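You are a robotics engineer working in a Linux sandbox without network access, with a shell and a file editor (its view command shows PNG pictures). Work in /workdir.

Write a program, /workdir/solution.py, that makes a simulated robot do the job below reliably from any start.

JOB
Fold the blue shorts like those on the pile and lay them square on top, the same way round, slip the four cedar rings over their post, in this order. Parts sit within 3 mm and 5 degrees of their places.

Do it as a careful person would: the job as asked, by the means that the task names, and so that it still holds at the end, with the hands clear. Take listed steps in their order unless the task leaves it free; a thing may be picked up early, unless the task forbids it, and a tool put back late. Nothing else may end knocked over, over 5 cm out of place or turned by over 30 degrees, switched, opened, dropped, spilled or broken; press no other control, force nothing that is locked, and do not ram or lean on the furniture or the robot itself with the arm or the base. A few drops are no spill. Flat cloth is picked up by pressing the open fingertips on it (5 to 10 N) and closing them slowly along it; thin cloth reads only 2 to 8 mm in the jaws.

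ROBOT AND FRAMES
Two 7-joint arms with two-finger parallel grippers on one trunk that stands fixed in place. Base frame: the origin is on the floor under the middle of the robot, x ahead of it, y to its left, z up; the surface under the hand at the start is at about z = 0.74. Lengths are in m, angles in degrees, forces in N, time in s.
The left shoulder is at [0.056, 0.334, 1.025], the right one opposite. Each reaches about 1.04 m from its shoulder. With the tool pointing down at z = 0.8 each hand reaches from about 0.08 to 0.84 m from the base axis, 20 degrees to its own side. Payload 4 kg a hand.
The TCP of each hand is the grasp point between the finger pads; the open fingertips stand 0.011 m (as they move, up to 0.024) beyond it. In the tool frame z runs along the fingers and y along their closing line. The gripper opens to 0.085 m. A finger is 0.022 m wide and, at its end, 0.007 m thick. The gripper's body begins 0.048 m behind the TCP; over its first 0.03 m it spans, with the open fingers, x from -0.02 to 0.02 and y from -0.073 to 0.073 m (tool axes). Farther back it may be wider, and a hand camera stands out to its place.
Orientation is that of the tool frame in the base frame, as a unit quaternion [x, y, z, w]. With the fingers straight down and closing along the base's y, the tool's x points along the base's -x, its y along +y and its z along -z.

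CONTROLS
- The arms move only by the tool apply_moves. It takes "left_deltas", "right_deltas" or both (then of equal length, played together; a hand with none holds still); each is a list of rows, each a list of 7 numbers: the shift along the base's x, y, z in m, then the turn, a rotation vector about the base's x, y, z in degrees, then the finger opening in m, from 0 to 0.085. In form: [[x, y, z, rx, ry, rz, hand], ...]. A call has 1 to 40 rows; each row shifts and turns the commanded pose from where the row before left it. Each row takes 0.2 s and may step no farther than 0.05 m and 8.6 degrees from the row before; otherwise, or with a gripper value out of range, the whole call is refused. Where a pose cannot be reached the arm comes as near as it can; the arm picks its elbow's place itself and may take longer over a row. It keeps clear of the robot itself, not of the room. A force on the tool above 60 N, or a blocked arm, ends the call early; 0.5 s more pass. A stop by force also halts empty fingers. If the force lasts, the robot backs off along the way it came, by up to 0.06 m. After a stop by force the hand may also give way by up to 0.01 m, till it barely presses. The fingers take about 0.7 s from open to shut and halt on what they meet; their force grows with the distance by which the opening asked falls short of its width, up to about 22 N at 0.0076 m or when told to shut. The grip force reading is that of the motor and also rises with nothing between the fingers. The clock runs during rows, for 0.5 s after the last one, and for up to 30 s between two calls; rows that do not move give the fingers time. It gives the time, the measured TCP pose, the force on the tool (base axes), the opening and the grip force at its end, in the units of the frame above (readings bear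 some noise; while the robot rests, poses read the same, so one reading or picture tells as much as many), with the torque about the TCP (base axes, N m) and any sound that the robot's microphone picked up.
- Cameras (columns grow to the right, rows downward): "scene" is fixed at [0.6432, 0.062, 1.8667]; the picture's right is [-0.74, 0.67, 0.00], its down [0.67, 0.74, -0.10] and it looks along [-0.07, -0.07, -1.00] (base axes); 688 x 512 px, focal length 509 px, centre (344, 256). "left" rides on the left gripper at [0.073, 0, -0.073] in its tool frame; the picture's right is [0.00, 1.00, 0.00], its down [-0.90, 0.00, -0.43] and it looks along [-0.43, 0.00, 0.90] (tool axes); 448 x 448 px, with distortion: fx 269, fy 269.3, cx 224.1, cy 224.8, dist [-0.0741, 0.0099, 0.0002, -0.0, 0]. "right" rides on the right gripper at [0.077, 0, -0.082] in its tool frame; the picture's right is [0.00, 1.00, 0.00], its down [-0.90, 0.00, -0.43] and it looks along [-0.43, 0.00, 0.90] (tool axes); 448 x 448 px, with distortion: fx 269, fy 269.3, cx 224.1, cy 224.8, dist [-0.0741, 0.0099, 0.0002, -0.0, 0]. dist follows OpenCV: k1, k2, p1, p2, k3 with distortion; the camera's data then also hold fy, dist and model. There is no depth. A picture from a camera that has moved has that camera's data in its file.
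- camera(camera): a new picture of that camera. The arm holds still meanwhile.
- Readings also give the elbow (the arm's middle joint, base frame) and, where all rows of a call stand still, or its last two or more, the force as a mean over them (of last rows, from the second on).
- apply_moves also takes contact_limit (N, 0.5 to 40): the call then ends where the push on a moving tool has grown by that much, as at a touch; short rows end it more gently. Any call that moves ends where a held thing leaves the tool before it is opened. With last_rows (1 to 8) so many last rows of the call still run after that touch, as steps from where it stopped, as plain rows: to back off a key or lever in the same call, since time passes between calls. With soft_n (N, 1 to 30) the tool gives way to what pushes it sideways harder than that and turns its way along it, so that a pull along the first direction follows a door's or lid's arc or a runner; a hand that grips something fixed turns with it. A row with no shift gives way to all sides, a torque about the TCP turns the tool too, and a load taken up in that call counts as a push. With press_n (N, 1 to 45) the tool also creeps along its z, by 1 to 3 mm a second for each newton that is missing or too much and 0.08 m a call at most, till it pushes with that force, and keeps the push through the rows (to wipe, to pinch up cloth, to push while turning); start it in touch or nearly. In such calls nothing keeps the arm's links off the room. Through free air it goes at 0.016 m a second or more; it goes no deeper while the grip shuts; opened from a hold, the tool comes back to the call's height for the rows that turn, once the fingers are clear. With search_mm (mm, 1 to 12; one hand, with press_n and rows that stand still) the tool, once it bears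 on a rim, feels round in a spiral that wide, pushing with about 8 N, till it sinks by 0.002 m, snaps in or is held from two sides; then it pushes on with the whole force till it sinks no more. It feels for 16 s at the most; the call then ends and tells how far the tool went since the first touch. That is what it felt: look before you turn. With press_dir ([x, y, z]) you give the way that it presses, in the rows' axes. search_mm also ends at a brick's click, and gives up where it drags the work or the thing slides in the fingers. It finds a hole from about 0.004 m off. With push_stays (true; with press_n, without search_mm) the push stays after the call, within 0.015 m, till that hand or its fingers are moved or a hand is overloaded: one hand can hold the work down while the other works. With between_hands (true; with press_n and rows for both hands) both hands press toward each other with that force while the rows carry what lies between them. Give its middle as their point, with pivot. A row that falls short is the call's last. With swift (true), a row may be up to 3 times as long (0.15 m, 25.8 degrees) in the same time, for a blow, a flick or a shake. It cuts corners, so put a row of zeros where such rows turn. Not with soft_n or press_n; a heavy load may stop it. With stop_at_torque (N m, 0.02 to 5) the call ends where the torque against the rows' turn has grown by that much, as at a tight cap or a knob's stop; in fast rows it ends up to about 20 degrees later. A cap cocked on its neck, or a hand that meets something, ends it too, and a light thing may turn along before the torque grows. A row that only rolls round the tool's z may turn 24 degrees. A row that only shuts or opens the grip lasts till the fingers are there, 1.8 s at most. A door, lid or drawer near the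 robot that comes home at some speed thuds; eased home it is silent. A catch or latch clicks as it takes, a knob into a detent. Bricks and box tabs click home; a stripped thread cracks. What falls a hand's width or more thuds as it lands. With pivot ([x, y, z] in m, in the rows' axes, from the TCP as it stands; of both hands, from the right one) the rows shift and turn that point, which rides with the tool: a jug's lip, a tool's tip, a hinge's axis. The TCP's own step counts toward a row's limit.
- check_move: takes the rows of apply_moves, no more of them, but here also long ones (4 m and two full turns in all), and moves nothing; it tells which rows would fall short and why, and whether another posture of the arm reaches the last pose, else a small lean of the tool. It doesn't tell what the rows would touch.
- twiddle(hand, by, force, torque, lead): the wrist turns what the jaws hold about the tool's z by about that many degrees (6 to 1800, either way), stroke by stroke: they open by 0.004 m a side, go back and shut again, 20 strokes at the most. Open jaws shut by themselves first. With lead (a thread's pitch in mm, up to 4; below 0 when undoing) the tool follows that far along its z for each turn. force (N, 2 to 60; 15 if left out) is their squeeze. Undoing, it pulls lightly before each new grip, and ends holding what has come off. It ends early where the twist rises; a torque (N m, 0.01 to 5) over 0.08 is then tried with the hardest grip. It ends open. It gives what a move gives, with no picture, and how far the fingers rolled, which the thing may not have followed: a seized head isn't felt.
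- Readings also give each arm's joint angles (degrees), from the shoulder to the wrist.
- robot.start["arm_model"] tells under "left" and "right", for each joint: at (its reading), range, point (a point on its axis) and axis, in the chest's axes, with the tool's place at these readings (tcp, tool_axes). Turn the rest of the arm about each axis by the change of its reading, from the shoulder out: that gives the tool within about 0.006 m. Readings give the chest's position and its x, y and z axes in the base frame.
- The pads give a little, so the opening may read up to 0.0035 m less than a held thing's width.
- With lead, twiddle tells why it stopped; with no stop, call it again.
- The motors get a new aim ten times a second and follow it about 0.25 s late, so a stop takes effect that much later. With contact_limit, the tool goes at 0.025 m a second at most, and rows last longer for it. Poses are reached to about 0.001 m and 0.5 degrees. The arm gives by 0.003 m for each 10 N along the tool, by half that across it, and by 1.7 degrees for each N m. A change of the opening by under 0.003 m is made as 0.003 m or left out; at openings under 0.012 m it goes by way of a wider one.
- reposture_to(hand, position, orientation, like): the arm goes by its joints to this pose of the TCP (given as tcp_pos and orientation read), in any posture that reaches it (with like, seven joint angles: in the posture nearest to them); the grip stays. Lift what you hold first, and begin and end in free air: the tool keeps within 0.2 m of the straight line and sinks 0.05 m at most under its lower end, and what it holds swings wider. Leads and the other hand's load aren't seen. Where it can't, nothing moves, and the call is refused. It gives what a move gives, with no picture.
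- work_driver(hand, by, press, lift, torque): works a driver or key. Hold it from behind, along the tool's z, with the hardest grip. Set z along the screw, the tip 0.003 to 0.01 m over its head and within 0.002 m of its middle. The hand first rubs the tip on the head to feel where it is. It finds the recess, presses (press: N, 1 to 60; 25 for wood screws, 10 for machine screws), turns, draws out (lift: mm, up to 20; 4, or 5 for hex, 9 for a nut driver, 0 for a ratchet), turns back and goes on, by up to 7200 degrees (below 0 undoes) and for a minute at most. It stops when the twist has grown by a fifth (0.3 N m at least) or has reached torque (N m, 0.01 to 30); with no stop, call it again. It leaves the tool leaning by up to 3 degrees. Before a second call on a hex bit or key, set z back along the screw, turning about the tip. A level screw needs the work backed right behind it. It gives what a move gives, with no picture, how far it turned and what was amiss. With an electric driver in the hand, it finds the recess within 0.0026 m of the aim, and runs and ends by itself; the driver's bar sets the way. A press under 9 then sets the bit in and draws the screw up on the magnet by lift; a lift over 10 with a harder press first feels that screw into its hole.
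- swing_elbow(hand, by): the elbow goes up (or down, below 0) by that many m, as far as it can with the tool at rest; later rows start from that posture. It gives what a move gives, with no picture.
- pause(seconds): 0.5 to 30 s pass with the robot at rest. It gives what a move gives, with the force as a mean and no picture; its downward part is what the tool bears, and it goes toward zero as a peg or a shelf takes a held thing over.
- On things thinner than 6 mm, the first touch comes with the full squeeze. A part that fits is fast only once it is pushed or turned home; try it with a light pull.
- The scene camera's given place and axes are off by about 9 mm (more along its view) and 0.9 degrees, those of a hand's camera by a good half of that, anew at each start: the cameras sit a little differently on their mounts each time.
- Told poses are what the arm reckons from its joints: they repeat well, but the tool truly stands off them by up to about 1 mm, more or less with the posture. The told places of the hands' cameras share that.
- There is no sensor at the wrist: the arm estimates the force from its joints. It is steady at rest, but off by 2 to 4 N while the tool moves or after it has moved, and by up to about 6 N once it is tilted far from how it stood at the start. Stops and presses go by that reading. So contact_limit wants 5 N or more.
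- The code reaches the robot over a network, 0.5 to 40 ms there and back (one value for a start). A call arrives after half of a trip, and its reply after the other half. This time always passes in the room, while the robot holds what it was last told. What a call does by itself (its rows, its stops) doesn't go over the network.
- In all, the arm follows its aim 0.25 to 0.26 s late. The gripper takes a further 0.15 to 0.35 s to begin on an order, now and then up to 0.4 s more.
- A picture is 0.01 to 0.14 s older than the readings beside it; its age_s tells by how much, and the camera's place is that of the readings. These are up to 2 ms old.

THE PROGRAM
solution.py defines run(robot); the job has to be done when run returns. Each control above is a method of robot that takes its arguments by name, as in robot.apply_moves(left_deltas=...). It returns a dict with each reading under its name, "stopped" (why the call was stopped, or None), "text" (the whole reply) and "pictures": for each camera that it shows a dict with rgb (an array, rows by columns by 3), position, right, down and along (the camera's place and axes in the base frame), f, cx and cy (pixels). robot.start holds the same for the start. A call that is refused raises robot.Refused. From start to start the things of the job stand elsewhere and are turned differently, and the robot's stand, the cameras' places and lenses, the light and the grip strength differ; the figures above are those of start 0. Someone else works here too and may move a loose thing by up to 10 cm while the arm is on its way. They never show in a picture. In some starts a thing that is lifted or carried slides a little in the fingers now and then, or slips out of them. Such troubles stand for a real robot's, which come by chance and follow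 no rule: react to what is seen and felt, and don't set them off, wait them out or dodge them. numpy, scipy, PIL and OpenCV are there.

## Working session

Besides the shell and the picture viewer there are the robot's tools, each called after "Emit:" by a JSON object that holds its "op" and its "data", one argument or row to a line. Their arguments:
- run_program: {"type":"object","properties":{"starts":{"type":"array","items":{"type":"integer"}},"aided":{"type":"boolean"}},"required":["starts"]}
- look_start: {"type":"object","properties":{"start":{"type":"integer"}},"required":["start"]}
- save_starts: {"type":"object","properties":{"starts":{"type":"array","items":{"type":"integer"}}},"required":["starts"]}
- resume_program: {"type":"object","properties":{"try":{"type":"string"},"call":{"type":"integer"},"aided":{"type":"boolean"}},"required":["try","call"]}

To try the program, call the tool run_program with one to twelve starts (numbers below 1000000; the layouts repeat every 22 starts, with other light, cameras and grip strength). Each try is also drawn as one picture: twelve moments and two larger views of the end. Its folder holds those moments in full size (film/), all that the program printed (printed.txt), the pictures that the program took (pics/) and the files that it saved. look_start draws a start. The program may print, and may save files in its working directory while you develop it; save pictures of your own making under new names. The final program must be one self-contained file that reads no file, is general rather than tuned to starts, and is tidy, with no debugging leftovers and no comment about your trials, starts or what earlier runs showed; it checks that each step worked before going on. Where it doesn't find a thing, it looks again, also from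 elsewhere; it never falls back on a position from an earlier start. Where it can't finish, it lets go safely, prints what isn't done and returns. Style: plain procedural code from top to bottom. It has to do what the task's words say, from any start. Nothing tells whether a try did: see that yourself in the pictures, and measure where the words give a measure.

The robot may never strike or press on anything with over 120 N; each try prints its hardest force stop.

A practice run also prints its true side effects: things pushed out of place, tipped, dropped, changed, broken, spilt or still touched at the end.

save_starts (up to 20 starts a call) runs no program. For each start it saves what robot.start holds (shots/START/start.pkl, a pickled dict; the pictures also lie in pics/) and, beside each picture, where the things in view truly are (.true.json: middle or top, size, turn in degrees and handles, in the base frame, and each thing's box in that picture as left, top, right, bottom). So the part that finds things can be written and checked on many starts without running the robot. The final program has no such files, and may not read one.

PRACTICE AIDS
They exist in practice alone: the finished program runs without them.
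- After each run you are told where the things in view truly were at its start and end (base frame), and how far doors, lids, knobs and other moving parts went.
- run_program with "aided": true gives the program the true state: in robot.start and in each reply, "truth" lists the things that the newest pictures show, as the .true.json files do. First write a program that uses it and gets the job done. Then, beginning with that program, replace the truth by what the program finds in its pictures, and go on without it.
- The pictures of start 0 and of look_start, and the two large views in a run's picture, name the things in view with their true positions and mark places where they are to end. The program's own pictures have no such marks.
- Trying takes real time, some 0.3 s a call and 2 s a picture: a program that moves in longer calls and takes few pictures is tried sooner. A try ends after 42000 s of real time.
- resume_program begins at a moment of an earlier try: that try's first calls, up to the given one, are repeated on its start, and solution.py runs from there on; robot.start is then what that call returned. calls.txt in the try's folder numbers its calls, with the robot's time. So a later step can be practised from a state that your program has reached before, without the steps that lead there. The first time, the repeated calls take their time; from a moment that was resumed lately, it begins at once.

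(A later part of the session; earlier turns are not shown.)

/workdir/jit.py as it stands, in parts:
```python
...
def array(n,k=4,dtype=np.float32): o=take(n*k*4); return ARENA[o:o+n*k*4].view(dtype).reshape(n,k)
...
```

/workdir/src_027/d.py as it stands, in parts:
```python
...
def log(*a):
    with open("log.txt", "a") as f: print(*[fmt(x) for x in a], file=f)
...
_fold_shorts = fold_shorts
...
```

View /workdir/v/a.png

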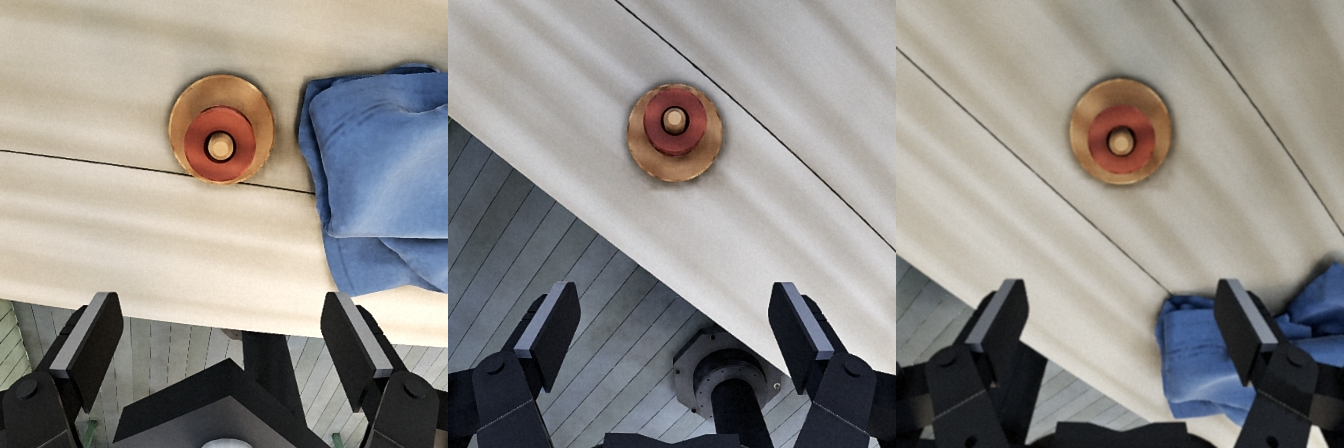

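```bash
cd /workdir; cat src/f.py
```

```text
# ---------------------------------------------------------------- handling the cloth

HEAP, WAIST_BITE, CROSS_BITES, CROSS_FOLD, END_PITCH, LAYER = 0.075, 0.068, {"left": 0.04, "right": 0.063}, 0.244, 45, 0.0022
MOST_STEPS, MOST_SECONDS = 100, 35000


def fingertip(hand):
    return position(hand) + orientation(hand).apply([0, 0, 0.02])


def holding(hand, tip, rotation):
    """The pose that has the shut fingertips at tip, tipped as far as the reach needs and clear of table and pile."""
    rotation = reaching(hand, tip - rotation.apply([0, 0, 0.02]), rotation)
    rotation = reaching(hand, tip - rotation.apply([0, 0, 0.02]), rotation)
    p = tip - rotation.apply([0, 0, 0.02])
    ground = TABLE + 0.003 + PILE_HEIGHT * (on_pile(p, 0.04) > 0)
    return at(p, max(p[2], ground + hangs_below(rotation, 0.035))), rotation


def grip_way(hand, point, inward, opening, bite=0.0, layers=0, facing=None, lean=0):
    """Waypoints that press the open fingertips on the cloth, and waypoints that close them.

    Without a bite both fingers close on the point. With one, the point is on the cloth's edge: the inner finger rests on
    the layers that far inside while the outer one sweeps along the table and gathers them.
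    """
    def tipping(width):
        return turn(leftward(inward), -min(np.degrees(layers * LAYER / (width + 0.008)), 13))

    def pose(width, rotation):
        tipped = tipping(width) * rotation
        sweep = inward * (bite - width - 0.004) + tipping(width).apply(inward) * (width / 2 + 0.004) - 0.0035 * UP
        return at(point, TABLE + 0.001) + (sweep if bite else 0) - tip_offset(tipped, width), tipped

    wrists = [point + inward * (bite and bite - width / 2) - WRIST * tipping(width).apply(-UP) for width in (opening, 0.014)]
    rotation = level(hand, at(max(wrists, key=lambda p: span(p, shoulder(hand))), TABLE + 0.07), inward, lean)
    if facing is not None and rotation.apply([1, 0, 0]) @ facing < 0 and lean_of(rotation) < 28:
        rotation = rotation * turn(UP, 180)
    p, tipped = pose(opening, rotation)
    down = [(p + height * UP, tipped, opening, rows) for height, rows in ((0.05, 1), (0.008, 2), (0, 1))]
    widths = np.linspace(opening, 0.014, 5)[1:] if bite else [0.045] * int(opening > 0.055)
    return down, [(*pose(width, rotation), width) for width in widths] + [(*pose(0.014 if bite else 0.035, rotation), 0.0)]


def pinch_way(hand, point, closing, opening, lean=0):
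    """A pinch that closes along the given direction if the arm can manage that, else as near to it as it can."""
    easiest = wrap(2 * (outward(hand, point) + 90 - heading(closing))) / 2
    for part in np.linspace(0.7 * (lean > 0), 1, 10):
        inward = way(heading(closing) + part * easiest)
        if lean_of(level(hand, at(point, TABLE + 0.05), inward)) < 56 and strain(hand, point, inward) < 0.015:
            break
    return grip_way(hand, point, inward, opening, lean=lean)


def manageable(ways):
    """Whether the arms reach these grips and keep clear of each other."""
    poses = {hand: ways[hand][0][0][:2] for hand in ways}
    return all(slack(hand, *poses[hand]) > -0.006 for hand in ways) and (len(ways) == 1 or crowding(
        {hand: poses[hand][0] for hand in HANDS}, {hand: poses[hand][1].apply(UP) for hand in HANDS}) < 0.015)


def pinches(points, closings, opening):
    """Ways for the left and the right hand to pinch two points, leaning apart if the arms need the room. Or None."""
    if off_table(np.array(points), 0.008).any():
        return None
    for leans in ((0, 0), (32, 0), (0, 32), (32, 32), (52, 0), (0, 52), (52, 52)):
        ways = {hand: pinch_way(hand, point, closing, opening, lean) for hand, point, closing, lean in zip(HANDS, points, closings, leans)}
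        if manageable(ways):
            return ways
    return None


def hover(hand, p, rotation):
    above = at(p, TABLE + HOVER - 0.03)
    return travel(hand, above, reaching(hand, above, rotation))


def holds(hand):
    return now["opening"][hand] == 0 and 0.0012 < gap(hand) < 0.032


def let_go(aways):
    """Open, and draw each hand off the cloth along its direction."""
    ways = {}
    for hand, away in aways.items():
        p, rotation = position(hand), orientation(hand)
        off, clear = p + 0.04 * away + 0.018 * UP, at(p + 0.05 * away, max(p[2] + 0.018, TABLE + HOVER))
        off, clear = (q - over(np.linalg.norm(q - shoulder(hand)), 1.015) * way(outward(hand, q)) for q in (off, clear))
        ways[hand] = [(None, None, min(gap(hand) + 0.028, OPEN)), (off, reaching(hand, off, rotation)),
                      (clear, reaching(hand, clear, rotation), OPEN)]
    if not move(ways):
        for hand in aways:
            rise(hand)


def unroll():
    """Let go of the cross fold: the outer fingers sweep the gathered cloth out again, then both hands draw back."""
    ways = {}
    for hand in HANDS:
        rotation, opening = orientation(hand), CROSS_BITES[hand] + 0.015
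        swept = position(hand) + (opening - gap(hand)) / 2 * unit(at(position(hand) - position(other(hand)))) + 0.004 * UP
        back = swept - 0.05 * rotation.apply(UP) + 0.02 * UP
        ways[hand] = [(swept, rotation, opening, 2), (back,), (at(back, TABLE + HOVER), None, OPEN)]
    if not move(ways):
        for hand in HANDS:
            rise(hand)


def grip(ways):
    """Take the cloth with each hand along its waypoints. If any hand misses, all let go."""
    for hand in sorted(HANDS, key=lambda hand: hand == now["looked"], reverse=True):
        hover(hand, *ways[hand][0][0][:2]) if hand in ways else rest(hand)
    move({hand: ways[hand][0] for hand in ways})
    if all(np.linalg.norm(position(hand) - ways[hand][0][-1][0]) < 0.02 for hand in ways):
        move({hand: ways[hand][1] for hand in ways})
    if all(holds(hand) for hand in ways):
        return True
    let_go({hand: np.zeros(3) for hand in ways})
    return False


def carry(ways):
    """Play waypoints with cloth in hand. After a stop, go on with the rest, so that the cloth still comes down gently."""
    while not move(ways) and any(holds(hand) for hand in ways):
        reached = np.argmin(sum(np.linalg.norm(np.array([p[0] for p in ways[hand]]) - position(hand), axis=1) for hand in ways))
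        ways = {hand: points[reached + 1:] for hand, points in ways.items()}
        if not all(ways.values()):
            break
    return all(holds(hand) for hand in ways)


def within_reach(tips):
    """Places for the fingertips, shifted together until the arms can hold cloth there."""
    front, ahead = now["table"]
    for hand in list(tips) * 6:
        arm = tips[hand] - shoulder(hand)
        pull = (over(0.36, span(arm, 0)) - over(np.linalg.norm(arm), 1.03)) * unit(at(arm)) - over((tips[hand] - front) @ ahead, 0.63) * ahead
        tips = {h: tip + pull for h, tip in tips.items()}
    return tips


def tauten(height, most):
    """Lift the cloth, draw the hands apart until it pulls, and tell how far apart they should stay."""
    middle, line = (fingertip("left") + fingertip("right")) / 2, at(fingertip("left") - fingertip("right"))

    def apart(width):
        tips = within_reach({hand: at(middle + SIDE[hand] * width / 2 * unit(line), TABLE + height) for hand in HANDS})
        return {hand: [holding(hand, tips[hand], orientation(hand))] for hand in HANDS}

    width = span(line, 0) - 0.006
    if carry(apart(width)) and most > width:
        move(apart(most), step=np.clip((most - width) / 25, 0.003, 0.005), contact_limit=7)
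    return np.linalg.norm(fingertip("left") - fingertip("right")) - 0.003


def lay(lead, plan, width, lengths, onto_pile=False):
    """Lift the cloth with both hands till it hangs free, then lower it on a slope so that it comes to lie flat behind them."""
    _, place, forward = plan
    ground, pitch = TABLE + onto_pile * (PILE_HEIGHT + 0.006), onto_pile * END_PITCH
    middle, line = (fingertip("left") + fingertip("right")) / 2, fingertip("left") - fingertip("right")
    first, last = (wrap(heading(v) - 90) + 90 for v in (line, SIDE[lead] * leftward(forward)))

    def tips(centre, angle, hang):
        heights = {hand: ground + 0.01 + hang * (lengths[hand] + 0.02) for hand in HANDS}
        half = np.sqrt(width ** 2 - (heights["left"] - heights["right"]) ** 2) / 2
        return within_reach({hand: at(centre + SIDE[hand] * half * way(angle), heights[hand]) for hand in HANDS})

    run = (place - sum(tips(place - (max(lengths.values()) + 0.08) * forward, last, 1).values()) / 2) @ forward
    stages = [(middle + part * (place - run * forward - middle), first + part * (last - first), hang, 0, rows)
              for part, hang, rows in ((0.1, 0.85, 1), (0.3, 1, 1), (0.55, 1, 1), (0.85, 1, 1), (1, 1, 3))]
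    stages += [(place - part * run * forward, last, hang, 1 - part, 3) for part, hang in ((0.8, 0.83), (0.55, 0.56), (0.28, 0.28), (0, 0))]

    def waypoints(hand, lean):
        yaw = outward(hand, position(hand)) + wrap(yaw_of(orientation(hand)) - outward(hand, position(hand)))
        for centre, angle, hang, laid, rows in stages:
            tip = tips(centre, angle, hang)[hand]
            out = outward(hand, tip)
            rotation = turn(way(angle - 90), -13 * SIDE[hand] * (width < 0.25)) * upright(out + np.clip(yaw + angle - first - out, -140, 140))
            yield *holding(hand, tip, turn(leftward(forward), pitch * laid) * turn(way(out - 90), lean) * rotation), None, rows

    def tightness(ways):
        places = {hand: np.array([point[0] for point in ways[hand]]) for hand in HANDS}
        return over(crowding(places, {hand: np.array([point[1].apply(UP) for point in ways[hand]]) for hand in HANDS}), 0.01).sum()

    held = carry(min(({hand: list(waypoints(hand, lean)) for hand, lean in zip(HANDS, leans)}
                      for leans in ((0, 0), (35, 0), (0, 35), (60, 0), (0, 60))), key=tightness))
    now["released"] = [fingertip(hand) for hand in HANDS]
    held = held and span(np.mean(now["released"], 0), place) < 0.04
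    if onto_pile:
        unroll()
    else:
        let_go({hand: unit(0.6 * forward + SIDE[hand] * way(last)) for hand in HANDS})
    now["shorts"] = np.array([place - 0.5 * max(lengths.values()) * forward])
    return held


def fetch(a, b):
    """Pull the shorts by one of two points to where the hands can take both."""
    spots = on_table(np.arange(0.04, 0.5, 0.02)[:, None], np.arange(-0.4, 0.5, 0.02)).reshape(-1, 3)
    blocked = on_pile(spots, 0.08) + sum(over(0.15, span(spots, thing["place"])) for thing in now["things"])
    options = []
    for point, second in ((a, b), (b, a)):
        follows = spots + unit(at(second - spots)) * np.minimum(span(second, spots), span(a, b))[:, None]
        cost = np.minimum(taking_cost(spots, follows), taking_cost(follows, spots)) + 10 * blocked
        cost += 10 * (on_pile((spots + point) / 2, 0.06) + on_pile((spots + now["shorts"].mean(0)) / 2, 0.06))
        cost += 0.1 * abs(span(spots, point) - 0.15) + over(span(a, b), span(second, spots))
        cost += 3 * over(dot(unit(at(spots - point)), unit(at(now["shorts"].mean(0) - point))), -0.1)
        for hand in HANDS:
            total = cost + 10 * (strain(hand, point) + strain(hand, spots)) + 30 * off_table(point, 0.015)
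            options.append((total.min(), hand, point, spots[total.argmin()]))
    _, hand, point, goal = min(options, key=lambda option: option[0])
    if grip({hand: pinch_way(hand, point, unit(at(goal - point)), 0.045)}):
        rotation = upright(yaw_of(orientation(hand)))
        carry({hand: [holding(hand, at(p, TABLE + z), rotation) for p, z in ((point, 0.04), (goal, 0.04), (goal, 0.012))]})
        let_go({hand: unit(at(goal - point))})


def corner_pairs(view, corners, waist, inset):
    """Pairs of points to hang the shorts from, the best first: worth, left point, right point, the hand at the waist.

    Good ones are sewn corners at both ends of a long, smooth edge, best of all a side seam; in a heap, those farthest
    apart. Bad ones have a twist between them, or are the last pair again.
    """
    found, pairs, cells = [], [], view["points"][view["mask"] > 0][::10]
    lobes = [view["points"][lobe][::5] for lobe in blobs(view["distance"] < -0.043, 12)]
    for point, inward, sewn in corners:
        if waist and span(waist["band"], point).min() < 0.085:
            sewn = 1 if not waist["seam"] or span(point, waist["seam"][0]) > 0.16 else -0.5
        lobe = min(((span(lobe, point).min(), k) for k, lobe in enumerate(lobes + [point + 0.16 * inward[None]])))[1]
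        found.append((point + inset * inward, 0.05 * sewn + now["dice"].normal(0, 0.01 * min(now["tries"], 4)), lobe))
    for k, (a, first, lobe) in enumerate(found):
        for b, second, second_lobe in found[:k]:
            if span(a, b) > 0.19:
                left, holder = (dot(cells - a, leftward(b - a)) > 0).mean(), None
                inner = 0.01 * np.sign(left - 0.5) * leftward(unit(b - a))
                worth = (0.42 - abs(span(a, b) - 0.42)) * (5 if view["area"] < HEAP else 1)
                worth += first + second - 2 * view["area"] * min(left, 1 - left)
                worth -= min(0.2 * roughness(view, a + inner, b + inner), 0.1) + 0.3 * (lobe != second_lobe)
                worth -= 0.2 * all(min(span(a, p), span(b, p)) < 0.07 for p in now["released"])
                for end, side in waist["sides"] if waist else []:
                    for hand, p, q in (("left", a, b), ("right", b, a)):
                        if span(p, end) < 0.05:
                            worth += max(0.6 * (unit(q - p) @ side - 0.8), -0.06)
                            holder = hand if unit(q - p) @ side > 0.8 else holder
                pairs += [(worth, a, b, holder), (worth, b, a, holder and other(holder))]
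    return sorted(pairs, key=lambda pair: -pair[0])


def lead_for(view, left, right):
    """The hand that leads when cloth held at these points is laid the same way up. Turned over, its held edge would curl."""
    aside = dot(view["edge"] - right, leftward(left - right))
    return "left" if aside.max() + aside.min() > 0 else "right"


def open_out(view, pairs):
    """Hang the shorts from one of these pairs of points and lay them down again.

    Pinched well inside the outline, only the uppermost layer comes along, so that a fold falls open.
    """
    def cost(pair):
        worth, left, right, holder = pair
        return 0.1 * (taking_cost(left, right) + now["openings"][lead_for(view, left, right), holder][0]) - worth

    for worth, *points, holder in sorted(pairs[:10], key=cost):
        ways = pinches(points, [way(outward(hand, p) + 90) for hand, p in zip(HANDS, points)], 0.05)
        if ways:
            if grip(ways):
                lead, width = lead_for(view, *points), tauten(0.28, 0.475)
                width = width if width < 0.466 else 0.4
                lay(lead, plan_opening(lead, width, holder), width, dict.fromkeys(HANDS, 0.44))
            return
    fetch(*pairs[0][1:3])


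def spreading_grips(ends):
    """The hand that leads, the plan for laying down, and both hands' ways to the ends of the waistband. Or None."""
    options = []
    for lead in HANDS:
        points, closings = zip(*ends[::SIDE[lead]])
        ways = pinches(points, closings, 0.04)
        if ways:
            plan = plan_spreading(lead, heading(points[0] - points[1]))
            options.append((taking_cost(*points) + plan[0], lead, plan, ways))
    return min(options, key=lambda option: option[0])[1:] if options else None


def spread(lead, plan, ways):
    """Hang the shorts from both ends of the waistband and lay them flat. False if the hands did not get both ends."""
    return grip(ways) and lay(lead, plan, tauten(0.25, WAIST - 0.03), dict.fromkeys(HANDS, 0.44))


def halving_grips(view, seam, down):
    """The hand for the hems, both hands' ways to their grips, and where the fingers meet the two hems. Or None."""
    legs = find_legs(view, seam - BAND * down, down)
    if not legs:
        return None
    middle = leave(view, seam, -down)
    down = unit(at((legs[0] + legs[1]) / 2 - middle))
    tips = [corner - 0.025 * down + side * 0.02 * leftward(down) for corner, side in zip(legs, (1, -1))]
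    across = unit(at(tips[1] - tips[0]))
    across = across if span(*tips) > 0.04 and abs(across @ down) < 0.45 else -leftward(down)
    hems = (tips[0] + tips[1]) / 2
    for lead in sorted(HANDS, key=lambda hand: halving_cost(hand, middle, hems) + now["halving"][hand][0]):
        for lean in (0, 40, 54):
            ways = {lead: grip_way(lead, hems, across, OPEN),
                    other(lead): grip_way(other(lead), middle, down, OPEN, WAIST_BITE, 2, lean=lean)}
            if manageable(ways):
                return lead, ways, tips
    return None


def slide(hand, start, end):
    """Press the shut fingertips on the cloth and push it along the table."""
    (press, _), (slid, _) = (pinch_way(hand, p, way(outward(hand, p) + 90), 0.0) for p in (start, end))
    rest(other(hand))
    hover(hand, *press[0][:2])
    go(hand, opening=0.0)
    move({hand: press + [(*slid[-1][:3], 3), slid[0]]})


def halve(lead, ways, tips):
    """Fold the flat shorts lengthwise: hang them from their middle line and lay them down sideways.

    Returns the way from hems to waist of the folded shorts, or None.
    """
    if span(*tips) > 0.066:
        for tip, second in (tips, tips[::-1]):
            slide(lead, tip, (tip + second) / 2 + 0.027 * unit(tip - second))
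    if grip(ways) and lay(lead, now["halving"][lead], tauten(0.15, LENGTH - 0.02), {lead: 0.25, other(lead): 0.19}):
        return -leftward(now["halving"][lead][2])
    return None


def fold_grip(hand, view, origin, ahead):
    """A hand's ways to its end of the cross fold, closing as nearly along the fold as the arm's reach allows."""
    inward, bite = -SIDE[hand] * leftward(ahead), CROSS_BITES[hand]
    on_fold = placed((HALVED[0, 0] - CROSS_FOLD, 0.13), origin, ahead)
    easier = np.sign(wrap(2 * (outward(hand, leave(view, on_fold, -inward)) + 90 - heading(inward))))
    for skew in range(0, 31, 6):
        along = way(heading(inward) + easier * skew)
        point = leave(view, on_fold - 0.8 * bite * (along @ ahead) * ahead, -inward)
        down, closing = grip_way(hand, point, along, bite + 0.02, bite, 3.5, ahead)
        if all(slack(hand, *pose[:2]) > -0.004 for pose in down + closing):
            break
    return down, closing


def stack(view, origin, ahead, thinnest):
    """Take the halved shorts at both ends of their cross fold, let waist and legs hang, and lay them on the pile.

    Returns None if the grip missed or is too thin to hold both side seams, else whether the fold was brought to its place.
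    """
    if not grip({hand: fold_grip(hand, view, origin, ahead) for hand in HANDS}):
        return None
    if gap("right") < thinnest:
        return unroll()
    middle = (fingertip("left") + fingertip("right")) / 2
    sides = np.percentile((view["edge"] - middle) @ -leftward(ahead), (1, 99))
    place = placed((FOLDED_LENGTH + 0.009 - CROSS_FOLD, FOLDED_WIDTH / 2 - 0.009 - sides.mean()), *now["pile"])
    width = span(fingertip("left"), fingertip("right"))
    return lay("right", (0, place, -now["pile"][1]), width, dict.fromkeys(HANDS, CROSS_FOLD), onto_pile=True)


def touch_down(hand, point, closing, opening):
    """Lower the fingertips until they press on cloth of unknown thickness."""
    down, _ = pinch_way(hand, point, closing, opening)
    p, rotation = down[-1][:2]
    rest(other(hand))
    hover(hand, p, rotation)
    go(hand, p + 0.095 * UP, rotation, opening)
    go(hand, p + PILE_HEIGHT * (on_pile(point, 0) > 0) * UP, contact_limit=6)


def smooth(point):
    """Flatten the shorts on the pile: set the fingertips on them and open them across."""
    hand = nearest(point)
    touch_down(hand, point, leftward(now["pile"][1]), 0.013)
    rotation = orientation(hand)
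    tip = position(hand) + tip_offset(rotation, 0.013) + 0.003 * UP
    move({hand: [(tip - tip_offset(rotation, opening), rotation, opening) for opening in np.linspace(0.013, 0.08, 5)]})
    rise(hand)


def take_up(point):
    """Pinch the uppermost layer at a point, lift the shorts by it and draw them out over the free part of the table."""
    hand = nearest(point)
    touch_down(hand, point, way(outward(hand, point) + 90), 0.05)
    go(hand, position(hand) - 0.001 * UP, opening=0.0)
    if not holds(hand):
        return let_go({hand: np.zeros(3)})
    _, place, forward = now["spreading"][min(HANDS, key=lambda lead: now["spreading"][lead][0])]
    tips = [at(point, TABLE + 0.55)] + [at(place - back * forward, TABLE + z) for back, z in ((0.42, 0.55), (0.24, 0.25), (0, 0.01))]
    carry({hand: [holding(hand, within_reach({hand: tip})[hand], upright(outward(hand, tip))) for tip in tips]})
    let_go({hand: forward})
    now["shorts"] = np.array([place - 0.25 * forward])


def find_shorts(height, thickness):
    """Look at the shorts where they should be, or else search the table."""
    view = look(now["shorts"].mean(0), height, thickness)
    if view is None:
        places = [p for p in find_blue(scan()) if on_pile(p, 0) == 0]
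        view = look(places[0]) if places else None
    if view:
        now["shorts"] = view["edge"]
    return view


def lateness():
    """How much of the patience for folding is used up, from 0 to 1."""
    return max(now["steps"] / MOST_STEPS, (time.monotonic() - now["began"]) / MOST_SECONDS)


def flatten_and_halve():
    """Work the shorts flat and fold them lengthwise. Returns the way from their hems to their waist, or None."""
    spreads = tangled = stuck = 0
    while lateness() < 1:
        small = len(now["shorts"]) > 1 and np.ptp(now["shorts"], axis=0).max() < 0.36
        view = find_shorts(0.33 if small else 0.48, 0.012 if small else 0.005)
        now["steps"] += 1
        if view is None or view["area"] < 0.035:
            take_up((view["middle"] if view else placed(PILE_MIDDLE, *now["pile"])) + at(now["dice"].normal(0, 0.01, 3)))
            continue
        corners = find_corners(view)
        waist = find_waist(view, corners) if view["area"] > HEAP else None
        grips = waist and waist["seam"] and view["area"] > 0.148 and halving_grips(view, *waist["seam"])
        if grips:
            ahead = halve(*grips)
            if ahead is not None:
                return ahead
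            continue
        whole = waist and waist["whole"] and spreads < (6 if view["area"] > 0.18 else 3)
        ends = waist["ends"] if whole else waist and view["area"] > 0.16 and not spreads and waist["tucked"]
        grips = ends and spreading_grips(ends)
        if grips:
            spreads += 1 if not spread(*grips) else 3 if whole else 2
            continue
        spreads, tangled, stuck = 0, (tangled + 1) * (view["area"] < 0.125), stuck + (view["area"] >= 0.125)
        if waist and stuck > 3:
            corners, waist, stuck = [corner for corner in corners if span(waist["band"], corner[0]).min() > 0.12], None, 0
        pairs = corner_pairs(view, corners, waist, 0.05 if tangled % 5 == 3 else 0.024)
        if pairs and tangled % 5 < 4:
            open_out(view, pairs)
        else:
            take_up(pairs[0][1] if pairs else view["middle"])
        now["tries"] += 1
    return None


def laid_out(points, origin, ahead):
    """Points as distances ahead of and to the right of an origin."""
    return (points - origin) @ np.c_[ahead, -leftward(ahead)]


def halved_neatly(view, origin, ahead):
    """Whether the halved shorts fill their outline, with no layer of the waist sagging out of it."""
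    edge = laid_out(view["edge"][::3], origin, ahead)
    inside = np.array([cv2.pointPolygonTest(np.float32(HALVED), tuple(point), True) for point in edge.tolist()])
    faults = -inside[edge[:, 0] > 0.12].min(initial=0) / 0.02, -inside.min() / 0.03, inside.max() / 0.035
    return max(faults) < 1 + 8 * over(lateness(), 0.7)


def lies_neatly(bare):
    """Whether the shorts on the pile are smooth, show their waistband along its far side, and stick out nowhere."""
    view = look(placed(PILE_MIDDLE, *now["pile"]), 0.5, PILE_HEIGHT + 0.01, pile=True)
    band = find_band(view) if view else None
    if band is None:
        return False
    outline, band = laid_out(view["edge"], *now["pile"]), laid_out(band, *now["pile"])
    now.update(outline=outline, height=PILE_HEIGHT + 0.01)
    beyond = np.c_[-outline, outline - (FOLDED_LENGTH, FOLDED_WIDTH)].max(1)
    beyond = np.minimum(beyond / 0.0155, sample(bare, "distance", view["edge"]) / 0.007)
    slopes = np.hypot(*np.gradient(cv2.GaussianBlur(view["shade"], (0, 0), 1.5)))
    creases = slopes[depth_in(view["points"], *now["pile"], (0.03, 0.2), (-0.19, -0.05)) > 0].mean()
    short = FOLDED_LENGTH - BAND - band[:, 0].mean()
    return max(beyond.max(), creases / 0.02, abs(short - 0.01) / 0.018) < 1 + over(lateness(), 0.3)


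def fold_and_stack(ahead):
    """Put the halved shorts on the pile and judge them there. What is not neat is opened out again while there is time."""
    now["steps"] += 1
    for thinnest in (0.0035, 0.003, 0):
        view = find_shorts(0.44, 0.008)
        if view is None:
            return False
        origin, ahead, *_ = fit_shape(view, HALVED, [heading(ahead)])
        if not halved_neatly(view, origin, ahead):
            leg = placed((-0.18, 0.23), origin, ahead)
            if view["area"] < 0.14 and sample(view, "distance", leg) < -0.02:
                take_up(leg)
            return False
        bare = look_at_pile()
        find_pile(bare)
        laid = stack(view, origin, ahead, thinnest) if bare else None
        if laid is not None:
            for spot in ((0.04, 0.215), (0.04, 0.07)) if laid else ():
                smooth(placed(spot, *now["pile"]))
            neat = lies_neatly(bare) and laid
            if neat or lateness() > 0.88:
                now["shorts"] = np.zeros((0, 3))
            else:
                now.update(outline=PILE, height=PILE_HEIGHT - 0.004)
                take_up(placed((FOLDED_LENGTH - 0.035, 0.15), *now["pile"]))
            return neat
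    return False


def fold_shorts():
    """Work the shorts from a heap to the pile. Each step is judged by the next look, and a bad one is undone."""
    now.update(steps=0, tries=0, released=[UP], dice=np.random.default_rng(0))
    plan_unfolding()
    for attempt in range(4):
        view = find_shorts(0.33, 0.012) if barred(now["berth"]) else None
        pairs = view and barred(now["berth"]) and corner_pairs(view, find_corners(view), None, 0.024)
        if pairs:
            open_out(view, pairs)
            now["tries"] += 1
    move_pile(now["berth"], 0.025, True)
    now["berth"] = now["pile"]
    plan_unfolding()
    while len(now["shorts"]) and lateness() < 1:
        ahead = flatten_and_halve()
        if ahead is not None and fold_and_stack(ahead):
            return True
    return False
```

```bash
cd /workdir; cat src/c.py; ls runs/028_start5018 | grep -v "pkl\|npz"; head -c 700 runs/028_start5018/calls.txt; ls runs/028_start5018/pics | head -5; df -h /workdir | tail -1; du -sh runs/027_start5012 runs/027_start5012/pics
```

```text
# ---------------------------------------------------------------- seeing the cloth

def sample(view, name, points):
    cells = np.atleast_2d((points[..., :2] - view["points"][0, 0, :2]) / CELL).astype(np.float32)
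    return cv2.remap(view[name].astype(np.float32), cells[..., 1], cells[..., 0], cv2.INTER_LINEAR,
                     borderMode=cv2.BORDER_REPLICATE).reshape(points.shape[:-1])


def evenly(points, step):
    """Evenly spaced points round a closed line."""
    points = np.vstack([points, points[:1]])
    run = np.r_[0, np.cumsum(np.linalg.norm(np.diff(points, axis=0), axis=1))]
    return np.stack([np.interp(np.arange(0, run[-1], step), run, column) for column in points.T], 1)


def read_cloth(points, rgb, part):
    """What later steps want to know of a piece of cloth; its edge runs anticlockwise."""
    contour = max(cv2.findContours(part.astype(np.uint8), cv2.RETR_EXTERNAL, cv2.CHAIN_APPROX_NONE)[0], key=len)
    mask = cv2.fillPoly(np.zeros(part.shape, np.uint8), [contour], 1)
    edge = gaussian_filter1d(points[contour[:, 0, 1], contour[:, 0, 0]], 1, axis=0, mode="wrap")
    edge = edge if np.cross(edge, np.roll(edge, -1, 0))[:, 2].sum() > 0 else edge[::-1]
    distance = cv2.distanceTransform(1 - mask, cv2.DIST_L2, 5) - cv2.distanceTransform(mask, cv2.DIST_L2, 5)
    return dict(points=points, rgb=rgb, mask=mask, edge=evenly(edge, CELL), middle=points[mask > 0].mean(0),
                area=mask.sum() * CELL ** 2, distance=cv2.GaussianBlur(distance, (0, 0), 1) * CELL,
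                shade=np.log(cv2.GaussianBlur(rgb.sum(-1), (0, 0), 0.5) + 20))


def look(centre, height=0.55, thickness=0.005, pile=False):
    """The cloth near a point, pieced together from as many pictures as it needs. The pile is left out unless asked for."""
    points = grid(at(centre, TABLE + thickness), 0.6, CELL)
    rgb, known, cloth = np.zeros(points.shape, np.float32), np.zeros(points.shape[:2], bool), np.zeros(points.shape[:2], bool)
    target = centre
    for attempt in range(5):
        picture = glance(nearest(target), at(target, TABLE), height)
        colour, seen = colours(picture, points)
        fresh = seen & ~known
        found = blue(colour) & blue(colours(picture, at(points, TABLE + 0.002))[0]) & (off_table(points, -0.03) == 0)
        if not pile:
            eye, _ = mounted(picture)
            behind = points + (eye - points) * (PILE_HEIGHT - thickness) / (eye[2] - TABLE - thickness)
            found &= (on_pile(points, 0.012) == 0) & (on_pile(behind, 0.012) == 0)
        overlap = seen & found & cloth
        colour *= np.median(rgb[overlap] / (colour[overlap] + 1), axis=0) if overlap.sum() > 200 else 1
        rgb[fresh], cloth[fresh], known = colour[fresh], found[fresh], known | seen
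        parts = blobs(opened(cloth, 0.04 if pile else 0.004, CELL), 0.008 / CELL ** 2)
        if not parts:
            return None
        part = parts[0]
        if pile:
            core = min(parts, key=lambda part: span(points[part], centre).min())
            part = opened(cloth, 0.004, CELL) & (cv2.dilate(core.astype(np.uint8), disk(0.02, CELL)) > 0)
        unseen = blobs((cv2.dilate(part.astype(np.uint8), disk(0.006, CELL)) > 0) & ~known, 20)
        if not unseen:
            break
        target = points[unseen[0]].mean(0)
    return read_cloth(points, rgb, part)


def placed(shape, origin, ahead):
    shape = np.asarray(shape)
    return origin + shape[..., :1] * ahead - shape[..., 1:] * leftward(ahead)


def fit_shape(view, shape, headings, middle=None):
    """Where an outline fits the cloth best: origin, direction, its distances from the cloth's edge, and the edge's from it."""
    rim = evenly(shape, 0.004)

    def misfit(pose):
        return np.hypot(sample(view, "distance", placed(rim, at(pose), way(pose[2]))), 0.003).sum()

    fits = []
    for angle in headings:
        pose = at((view["middle"] if middle is None else middle) - placed(rim, 0, way(angle)).mean(0), angle)
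        simplex = pose + np.vstack([np.zeros(3), np.diag([0.015, 0.015, 8])])
        fits.append(minimize(misfit, pose, method="Nelder-Mead", options=dict(initial_simplex=simplex, xatol=0.02, fatol=1e-4)))
    pose = min(fits, key=lambda fit: fit.fun).x
    origin, ahead = at(pose, TABLE), way(pose[2])
    apart = span(view["edge"][::3, None], placed(rim, origin, ahead))
    return origin, ahead, apart.min(0), apart.min(1)


def bends(edge, reach):
    """How sharply the edge turns at each point: above zero at corners, below in notches."""
    n = int(reach / CELL)
    before, after = edge - np.roll(edge, n, 0), np.roll(edge, -n, 0) - edge
    return np.degrees(np.arctan2(np.cross(before, after)[:, 2], dot(before, after)))


def inwards(edge):
    return unit(leftward(np.roll(edge, -12, 0) - np.roll(edge, 12, 0)))


def leave(view, start, direction):
    """Where a line from a point on the cloth leaves it."""
    line = start + np.arange(0, 0.6, 0.001)[:, None] * direction
    return line[np.argmax(sample(view, "distance", line) > 0)]


def stitching(view, points, across, width=0.005, depth=0.05):
    """How much each point looks like part of a thin dark line, with cloth equally bright on both sides."""
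    middle = sample(view, "shade", points)
    a, b = (sample(view, "shade", points + side * width * across) for side in (1, -1))
    return np.clip((np.minimum(a, b) - middle - 0.1 * abs(a - b)) / depth, -0.3, 1) * (np.maximum(a, b) - middle < 0.38)


def best_path(gain):
    """The rows and columns of the smooth path down a table of gains that has the greatest sum, and that sum."""
    total, came = np.zeros(gain.shape), np.zeros(gain.shape, int)
    for k in range(1, len(gain)):
        options = [0 * total[k], np.roll(total[k - 1], 1) - 0.4, total[k - 1], np.roll(total[k - 1], -1) - 0.4]
        came[k], total[k] = np.argmax(options, 0), np.max(options, 0) + gain[k]
    path = [np.unravel_index(total.argmax(), total.shape)]
    while came[path[-1]]:
        path.append((path[-1][0] - 1, (path[-1][1] + came[path[-1]] - 2) % gain.shape[1]))
    return tuple(np.transpose(path[::-1])), total.max()


def find_band(view):
    """Points along the waistband's seam, with the band on their left: a faint line runs 24 mm out, and an edge 40 mm out."""
    best, steps = (4, None), np.arange(-0.38, 0.38, CELL)
    for along in way(np.arange(0, 360, 15)):
        points = view["middle"] + steps[:, None, None] * along + steps[:, None] * leftward(along)
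        inside, shade = sample(view, "distance", points) < -0.001, sample(view, "shade", points)
        seam, faint = (cv2.blur(stitching(view, points, leftward(along), *size) * inside, (1, 5)) for size in ((0.01, 0.08), (0.006, 0.03)))
        step = np.clip(abs(np.roll(shade, 2, 1) - np.roll(shade, -2, 1)) / 0.12 - 0.7, 0, 1)
        faint, edge, broken = (np.roll(cv2.dilate(cv2.blur(sign, (1, 5)), np.ones((1, wide))), -out, 1)
                               for sign, wide, out in ((faint, 3, 12), (step, 5, 20), (step, 5, 9)))
        gain = seam * (0.3 + 0.35 * edge + 0.35 * faint) + 0.15 * (edge + faint) - 0.4 * broken - 0.38
        path, total = best_path((gain - ~(inside & np.roll(inside, -14, 1)))[::2])
        best = max(best, (total, points[::2][path]), key=lambda found: found[0])
    return None if best[1] is None else gaussian_filter1d(best[1], 2, axis=0, mode="nearest")


def find_middle_seam(view, band, along):
    """Where the middle seam meets the band (an index) and its direction, or None."""
    starts, options = np.stack([band, band + CELL * along], 1).reshape(-1, 1, 3), []
    for angle in np.arange(-111, -68, 1.5):
        down = way(heading(along) + angle).repeat(2, 0)[:, None]
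        lines = starts + np.arange(0.012, 0.14, CELL)[:, None] * down
        beside = np.ptp([sample(view, "shade", lines + offset * leftward(down)) for offset in (-0.013, -0.007, 0.007, 0.013)], axis=0)
        scores = (stitching(view, lines, leftward(down), 0.006, 0.04) * np.clip(2.3 - beside / 0.08, 0, 1)).mean(1)
        options.append((scores.max(), scores.argmax() // 2, down[scores.argmax(), 0]))
    score, k, down = max(options, key=lambda option: option[0])
    return (k, down) if score > 0.38 else None


def find_corners(view):
    """The corners of the outline: point, way inward, and how likely (up to 1) it is a flat, sewn corner, not a fold or a twist."""
    edge = view["edge"]
    sharp = gaussian_filter1d(bends(edge, 0.025), 2, mode="wrap")
    peaks = (sharp > 35) & (sharp >= np.max([np.roll(sharp, k) for k in range(-15, 16)], 0)) & (on_pile(edge, 0.03) == 0)
    smooth = gaussian_filter1d(edge, 3, axis=0, mode="wrap")
    inward = unit(leftward(np.roll(smooth, -5, 0) - np.roll(smooth, 5, 0)))[:, None]
    line = stitching(view, smooth[:, None] + np.arange(0.013, 0.029, 0.001)[:, None] * inward, inward)
    hem = gaussian_filter1d(line, 8, axis=0, mode="wrap").max(1)
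    sewn = np.clip((np.maximum(np.roll(hem, 18), np.roll(hem, -18)) - 0.1) / 0.2, 0, 1) * (sharp > 50)
    sewn -= np.clip((bends(edge, 0.08) - 128) / 15, 0, 1.5)
    return [(edge[k], inwards(edge)[k], sewn[k]) for k in (np.flatnonzero(peaks) if peaks.sum() > 2 else range(0, len(edge), 60))]


def find_waist(view, corners):
    """The visible waistband, its middle seam, and those of its ends that lie at the outline. Or None.

    Each end is a point to pinch and the direction to close along; sides tells how the side seams run from them.
    The band is whole if neither end is folded away. If one is tucked under, tucked has its pinch inside of the flap.
    """
    band = find_band(view)
    if band is None or len(band) < 22:
        return None
    along = unit(gaussian_filter1d(np.gradient(band, axis=0), 8, axis=0))
    run, seam, ends, sides = np.r_[0, np.cumsum(span(band[1:], band[:-1]))], find_middle_seam(view, band, along), [], []
    if seam and max(run[seam[0]], run[-1] - run[seam[0]]) > WAIST / 2 + 0.012:
        seam = None
    for k, inner, sense in ((0, 8, -1), (-1, -9, 1)):
        direction, out = sense * along[inner], leftward(along[inner])
        room = WAIST / 2 - abs(run[k] - run[seam[0]]) if seam else WAIST - run[-1]
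        options = []
        for point, inward, _ in corners:
            beyond, aside = (point - band[k]) @ direction, (point - band[k]) @ out - 0.04
            in_line = abs(aside) < 0.04 + 0.35 * over(beyond, 0) and inward @ direction < 0.3
            joined = sample(view, "distance", np.linspace(band[inner] + 0.02 * out, point + 0.028 * inward, 20)).max() < 0
            if -0.035 < beyond < min(room + 0.045, 0.15 if seam else 0.11) and in_line and joined:
                options.append((min(beyond, room) - 1.5 * abs(aside), point + 0.028 * inward, inward))
        beyond = (leave(view, band[inner] + 0.024 * out, direction) - band[k]) @ direction
        if beyond < 0.05:
            options.append((beyond + 0.01, band[k] + (beyond - 0.023) * direction + 0.021 * out, direction))
        if run[-1] > 0.27:
            options.append((-1, band[k] + min((WAIST - run[-1]) / 2 - 0.015, 0.025) * direction + 0.021 * out, direction))
        if options:
            ends.append(max(options, key=lambda option: option[0])[1:])
            if not seam or span(ends[-1][0], band[seam[0]]) > 0.13:
                sides.append((ends[-1][0], unit(0.25 * direction - out)))
    middle = band[seam[0]] if seam else np.mean([point for point, _ in ends] or band, 0)
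    whole = len(ends) == 2 and all(0.122 < span(point, middle) < 0.2 for point, _ in ends)
    tucked = seam and len(ends) == 2 and not whole and span(ends[0][0], ends[1][0]) > 0.21 and [
        (point + 0.022 * unit(middle - point) * (span(point, middle) < 0.122), closing) for point, closing in ends]
    return dict(band=band, ends=ends, sides=sides, whole=whole, tucked=tucked, seam=seam and (middle, seam[1]))


def roughness(view, a, b):
    """How much the cloth is creased or missing along a straight line."""
    line = np.linspace(a, b, int(span(a, b) / CELL))[8:-8]
    shade, outside = gaussian_filter1d(sample(view, "shade", line), 1.5), sample(view, "distance", line) > -0.004
    return np.minimum(over(abs(np.diff(shade)), 0.012), 0.04)[~outside[1:]].sum() + 0.012 * outside.sum()


def find_legs(view, middle, down):
    """The inner corners of both hems, left and right of the middle seam, if the legs lie flat. Or None."""
    edge = view["edge"]
    along, across = (edge - middle) @ down, (edge - middle) @ leftward(down)
    crotch = np.argmin(along + 2 * abs(across) + (along < 0.2))
    if along[crotch] > LENGTH - 0.03 or abs(across[crotch]) > 0.07:
        return None
    found = []
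    for side in (1, -1):
        run = (crotch + side * np.arange(130)) % len(edge)
        corner = run[np.argmax(along[run] - side * across[run])]
        hem = unit(edge[(corner + side * np.array([25, 50])) % len(edge)] - edge[corner])
        if not LENGTH - 0.06 < along[corner] < LENGTH + 0.03 or (hem @ leftward(down) * side).max() < 0.8:
            return None
        found.append(edge[corner])
    apart = found[0] - found[1]
    return found if apart @ leftward(down) < 0.14 and abs(apart @ down) < 0.035 else None
calls.txt
film
film.png
log.txt
pics
printed.txt
solution.py
1 8.6 s reposture_to
2 16.7 s reposture_to
3 16.7 s camera
4 19.6 s reposture_to
5 19.6 s camera
6 22.4 s reposture_to
7 22.4 s camera
8 24.7 s reposture_to
9 24.7 s camera
10 30.1 s reposture_to
11 34.8 s reposture_to
12 34.8 s camera
13 37.2 s reposture_to
14 37.2 s camera
15 42.6 s reposture_to
16 42.6 s camera
17 46.2 s reposture_to
18 46.2 s camera
19 51.5 s reposture_to
20 51.5 s camera
21 54.6 s reposture_to
22 54.6 s camera
23 58.6 s reposture_to
24 63.2 s reposture_to
25 63.2 s camera
26 65.0 s reposture_to
27 65.0 s camera
28 70.7 s reposture_to
29 70.7 s camera
30 75.0 s reposture_to
31 75.0 s camera
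32 80.6 s reposture_to
33 80.6 s camera
34 84.0 s reposture_to
35 84.0 s camera
3000_left.json
000_left.png
000_right.json
000_right.png
000_scene.json
/dev/vda        252G   11G   71G  14% /
55M	runs/027_start5012
```

```bash
cd /workdir; python - <<'EOF'
import re,glob,numpy as np
for run in ('026','027'):
    rows=[]
    for f in sorted(glob.glob(f'runs/{run}_start*/log.txt')):
        p=np.array([(float(a),float(b)) for a,b in re.findall(r't=([\d.]+) real=(\d+)',open(f).read())])
        rows.append((f.split('/')[1],p[-1], [round(1200/max(np.interp(r+1200,p[:,1],p[:,0])-np.interp(r,p[:,1],p[:,0]),1e-3),1) if r+1200<p[-1,1] else None for r in range(1200,9000,1200)]))
    for r in rows: print(*r)
EOF
cat src/l.py | head -120
```

```text
026_start5000 [ 605. 4697.] [np.float64(15.2), np.float64(14.1), None, None, None, None, None]
026_start5001 [1030.6 8627. ] [np.float64(13.4), np.float64(17.5), np.float64(18.1), np.float64(10.8), np.float64(9.0), np.float64(4.9), None]
026_start5002 [ 967.1 7751. ] [np.float64(11.9), np.float64(16.2), np.float64(16.1), np.float64(9.4), np.float64(8.0), None, None]
026_start5003 [ 623.4 4858. ] [np.float64(16.3), np.float64(13.4), np.float64(6.8), None, None, None, None]
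026_start5004 [ 886.2 7850. ] [np.float64(14.2), np.float64(13.4), np.float64(14.5), np.float64(10.4), np.float64(10.8), None, None]
026_start5005 [ 916. 7603.] [np.float64(13.3), np.float64(17.5), np.float64(14.8), np.float64(9.2), np.float64(10.6), None, None]
026_start5006 [1152. 8946.] [np.float64(14.7), np.float64(15.6), np.float64(15.5), np.float64(10.1), np.float64(9.3), np.float64(4.7), None]
026_start5007 [1054.3 7898. ] [np.float64(15.1), np.float64(16.2), np.float64(11.2), np.float64(8.9), np.float64(9.2), None, None]
026_start5008 [1012.7 7985. ] [np.float64(18.0), np.float64(15.5), np.float64(10.2), np.float64(10.0), np.float64(8.8), None, None]
026_start5009 [ 581. 4609.] [np.float64(15.2), np.float64(15.1), None, None, None, None, None]
026_start5010 [ 558.2 4548. ] [np.float64(15.5), np.float64(13.7), None, None, None, None, None]
026_start5011 [ 951.2 7580. ] [np.float64(13.5), np.float64(12.7), np.float64(10.6), np.float64(12.7), np.float64(9.2), None, None]
027_start5012 [ 582.3 4153. ] [np.float64(11.7), np.float64(13.1), None, None, None, None, None]
027_start5013 [1003.8 8028. ] [np.float64(12.2), np.float64(10.6), np.float64(11.2), np.float64(10.9), np.float64(11.4), None, None]
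027_start5014 [1008.2 8046. ] [np.float64(9.3), np.float64(10.5), np.float64(11.8), np.float64(10.9), np.float64(9.9), None, None]
027_start5015 [1012.5 8605. ] [np.float64(11.7), np.float64(13.4), np.float64(13.6), np.float64(10.7), np.float64(10.1), np.float64(6.9), None]
027_start5016 [ 990.5 7896. ] [np.float64(11.8), np.float64(11.0), np.float64(10.0), np.float64(15.5), np.float64(10.9), None, None]
027_start5017 [ 725. 4942.] [np.float64(18.5), np.float64(12.8), np.float64(4.8), None, None, None, None]
027_start5018 [ 961.1 7958. ] [np.float64(15.1), np.float64(11.8), np.float64(11.4), np.float64(13.7), np.float64(9.4), None, None]
027_start5019 [ 2081.1 11828. ] [np.float64(9.7), np.float64(12.4), np.float64(11.3), np.float64(14.9), np.float64(9.7), np.float64(3.7), np.float64(3.2)]
027_start5020 [1905.1 8466. ] [np.float64(13.8), np.float64(12.1), np.float64(4.0), np.float64(3.5), np.float64(3.4), np.float64(2.8), None]
027_start5021 [ 861.2 7663. ] [np.float64(12.1), np.float64(14.2), np.float64(9.9), np.float64(14.6), np.float64(12.5), None, None]
027_start5022 [1108.8 8862. ] [np.float64(15.0), np.float64(11.5), np.float64(12.4), np.float64(11.5), np.float64(9.3), np.float64(9.1), None]
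027_start5023 [ 915.5 7878. ] [np.float64(17.2), np.float64(11.0), np.float64(13.8), np.float64(15.4), np.float64(13.4), None, None]


# ---------------------------------------------------------------- planning two-handed moves

def on_berth(points, margin):
    return on_pile(points, margin, now["berth"])


def behind_trunk(hand, p):
    """How far points lie where the arm would have to reach through the robot's own trunk."""
    d = p - shoulder(hand)
    return over(-0.27 * SIDE[hand] * d[..., 1], d[..., 0])


def strain(hand, p, closing=None):
    """How far points on the table are beyond the easy reach of fingers that close along a direction."""
    d = at(p - shoulder(hand))
    along = 0 if closing is None else dot(d, closing)
    across = np.sqrt(over(dot(d, d), along ** 2))
    return over(np.sqrt(along ** 2 + over(across, 0.26) ** 2 + 0.008), 0.70) + over(0.34, span(d, 0)) + behind_trunk(hand, p)


def least_lean(hand, p, closing=None):
    """The fingers' direction at points where the tool closes level along a direction and leans as little as it can."""
    d = p - shoulder(hand)
    aside = 0 * d if closing is None else dot(d, closing)[..., None] * closing
    far = np.linalg.norm(d - aside, axis=-1, keepdims=True)
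    short = (dot(d, d)[..., None] + WRIST ** 2 - 0.72 ** 2) / (2 * WRIST * far)
    lean = np.clip(np.arcsin(np.clip(d[..., 2:] / far, -1, 1)) + np.arcsin(np.clip(short, -1, 1)), 0, 1.6)
    return np.sin(lean) * unit(at(d - aside)) - np.cos(lean) * UP


def crowding(places, fingers=None):
    """How much too close the arms come with the hands at these places and their fingers in these directions."""
    limbs = []
    for hand in HANDS:
        tcp = places[hand] - shoulder(hand)
        wrist = tcp - WRIST * (fingers[hand] if fingers else least_lean(hand, places[hand]))
        elbow = elbow_for(wrist)
        points = [tcp + part * (wrist - tcp) for part in (0.12, 0.4, 0.7, 1)] + [(wrist + elbow) / 2, elbow, elbow / 2, 0 * elbow]
        limbs.append((shoulder(hand) + np.stack(points, -2)).astype(np.float32))
    radii = np.float32([0.075, 0.085] + [0.095] * 6)
    apart = np.linalg.norm(limbs[0][..., :, None, :] - limbs[1][..., None, :, :], axis=-1) - radii - radii[:, None]
    return over(0, apart.min((-1, -2))) + over(places["right"][..., 1], places["left"][..., 1])


def taking_cost(a, b):
    """The cost of taking the cloth at point a with the left hand and at b with the right one."""
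    cost = 6 * crowding({"left": at(a, TABLE + 0.06), "right": at(b, TABLE + 0.06)})
    for hand, p in zip(HANDS, (a, b)):
        cost = cost + 8 * (strain(hand, p) + off_table(p, 0.03) + on_pile(p, 0.03)) + 0.4 * over(span(p, shoulder(hand)), 0.84)
    return cost


def plan_lay(lead, width, length, breadth, then):
    """The best way to lay down cloth that hangs from both hands, with lead on the left as they go forward.

    Returns the cost, the point between the hands at the end, and the direction of travel. The cloth trails by length
    and reaches out by breadth to each side; then(point) prices what is to be done with it next.
    """
    depth, along, angle = np.meshgrid(np.arange(0.03, 0.6, 0.02), np.arange(-0.46, 0.6, 0.02), np.arange(0, 360, 7.5))
    place, forward = on_table(depth.ravel(), along.ravel()), way(angle.ravel())
    sides = {lead: width / 2, other(lead): -width / 2}

    def point(back, side, height=0.0):
        return place - back * forward + side * leftward(forward) + height * UP

    cost = 0
    for hand, side in sides.items():
        start, end = point(length, side), point(0, side)
        far, depth = span(start, shoulder(hand)), dot(start - now["table"][0], now["table"][1])
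        cost += 8 * (strain(hand, end) + off_table(end, -0.07) + over(depth, 0.61) + over(0.36, far) + behind_trunk(hand, start))
        cost += 5 * over(far, 1.0) + 0.5 * over(span(point(length + 0.08, side), shoulder(hand)), 1.0)
        cost += 0.1 * over(span(end, shoulder(hand)), 0.7) + 0.5 * (off_table(end, 0.05) + on_berth(end, 0.06))
    for back in np.linspace(0, length, 4):
        for side, weight in ((-1, 0.3), (-0.65, 2), (0, 3), (0.65, 2), (1, 0.3)):
            p = point(back, side * (width / 2 + (breadth - width / 2) * min(0.3 + 1.3 * back / length, 1)))
            cost += weight * off_table(p, 0.02) + 0.03 * off_table(p, 0.08) + (0.4 if side else 5) * on_berth(p, 0.06)
    for thing in now["things"]:
        cost += 3 * depth_in(thing["place"], place, forward, (-length - 0.1, 0.12), (-breadth - 0.07, breadth + 0.07))
    keep = np.argsort(cost)[:9000]
    place, forward, cost = place[keep], forward[keep], cost[keep]
    cost += then(point)
    for part in (0, 0.5, 1):
        cost += 1.5 * crowding({hand: point(part * length, side, part * length + 0.03) for hand, side in sides.items()})
    return cost.min(), place[cost.argmin()], forward[cost.argmin()]


def crossing_cost(left, right):
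    """The cost of taking the halved shorts at both ends of their cross fold."""
    across = unit(right - left)
    places = {"left": at(left + 0.03 * across, TABLE + 0.03), "right": at(right - 0.04 * across, TABLE + 0.03)}
    fingers = {hand: unit(least_lean(hand, places[hand], across) + 0.15 * SIDE[hand] * across) for hand in HANDS}
    cost = 4 * crowding(places, fingers)
    for hand, p in places.items():
        roll, far = abs(wrap(heading(across) + 90 - outward(hand, p))), span(p, shoulder(hand))
        cost += 8 * strain(hand, p - 0.05 * SIDE[hand] * across, across) + 0.4 * over(far, 0.72)
        cost += 0.002 * over(roll, 70)
    return cost


def plan_halving(lead):
    """Lay the shorts hanging from their middle line, hems in the lead hand, where they can be taken and put on the pile."""
    def then(point):
        rim = [point(*p) for p in ((0, -0.245), (0.18, -0.225), (0.24, 0.02), (0.245, 0.255), (0, 0.23), (0, 0))]
        return crossing_cost(point(0, 0.005), point(0.24, 0.03)) + sum(3 * (off_table(p, 0.02) + on_berth(p, 0.05)) for p in rim)

    return plan_lay(lead, 0.42, 0.25, 0.24, then)


def halving_cost(lead, middle, hems):
    """The cost of taking the flat shorts by the hems with the lead hand, and by the waist's middle with the other."""
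    down = unit(hems - middle)
    places = {lead: at(hems, TABLE + 0.03), other(lead): at(middle + 0.03 * down, TABLE + 0.03)}
    closings = {lead: leftward(down), other(lead): down}
    cost = 4 * crowding(places, {hand: least_lean(hand, places[hand], closings[hand]) for hand in HANDS})
    return cost + sum(8 * strain(h, places[h], closings[h]) + 0.4 * over(span(places[h], shoulder(h)), 0.72) for h in HANDS)


def plan_spreading(lead, line=None):
```

```bash
cd /workdir; cp -r src src_028; cat > src/v3.py <<'EOF'
CAP = 6000
def fold_shorts():
    try: ok = _fold_shorts()
    except TimeoutError: log("TIME"); raise
    return ok
EOF
./all.sh src/d.py src/v2.py src/v3.py; python -c "import ast;ast.parse(open('solution.py').read())"; tail -22 solution.py
```

```text
def run(robot):
    try: _run(robot)
    except Exception: log(traceback.format_exc()); print("EXC")
_find_pile = find_pile
def find_pile(view):
    guess = now["pile"]; v = _find_pile(view); o, a = now["pile"]
    log("PILE", placed(PILE_MIDDLE, o, a), heading(a), "guess", placed(PILE_MIDDLE, *guess), heading(guess[1])); return v
_choose = choose_berth
def choose_berth():
    b = _choose(); log("BERTH", placed(PILE_MIDDLE, *b), heading(b[1]), "from", placed(PILE_MIDDLE, *now["pile"]), heading(now["pile"][1])); return b
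CAP = 7200
_ln = lies_neatly
def lies_neatly(bare):
    ok = _ln(bare); log("NEAT", ok); log("TRUTH", now.get("true")); log("PILEPOSE", *now["pile"]); return ok
_po = plan_opening
def plan_opening(*a):
    r = _po(*a); log("OPENING", *a, r); return r
CAP = 6000
def fold_shorts():
    try: ok = _fold_shorts()
    except TimeoutError: log("TIME"); raise
    return ok
```

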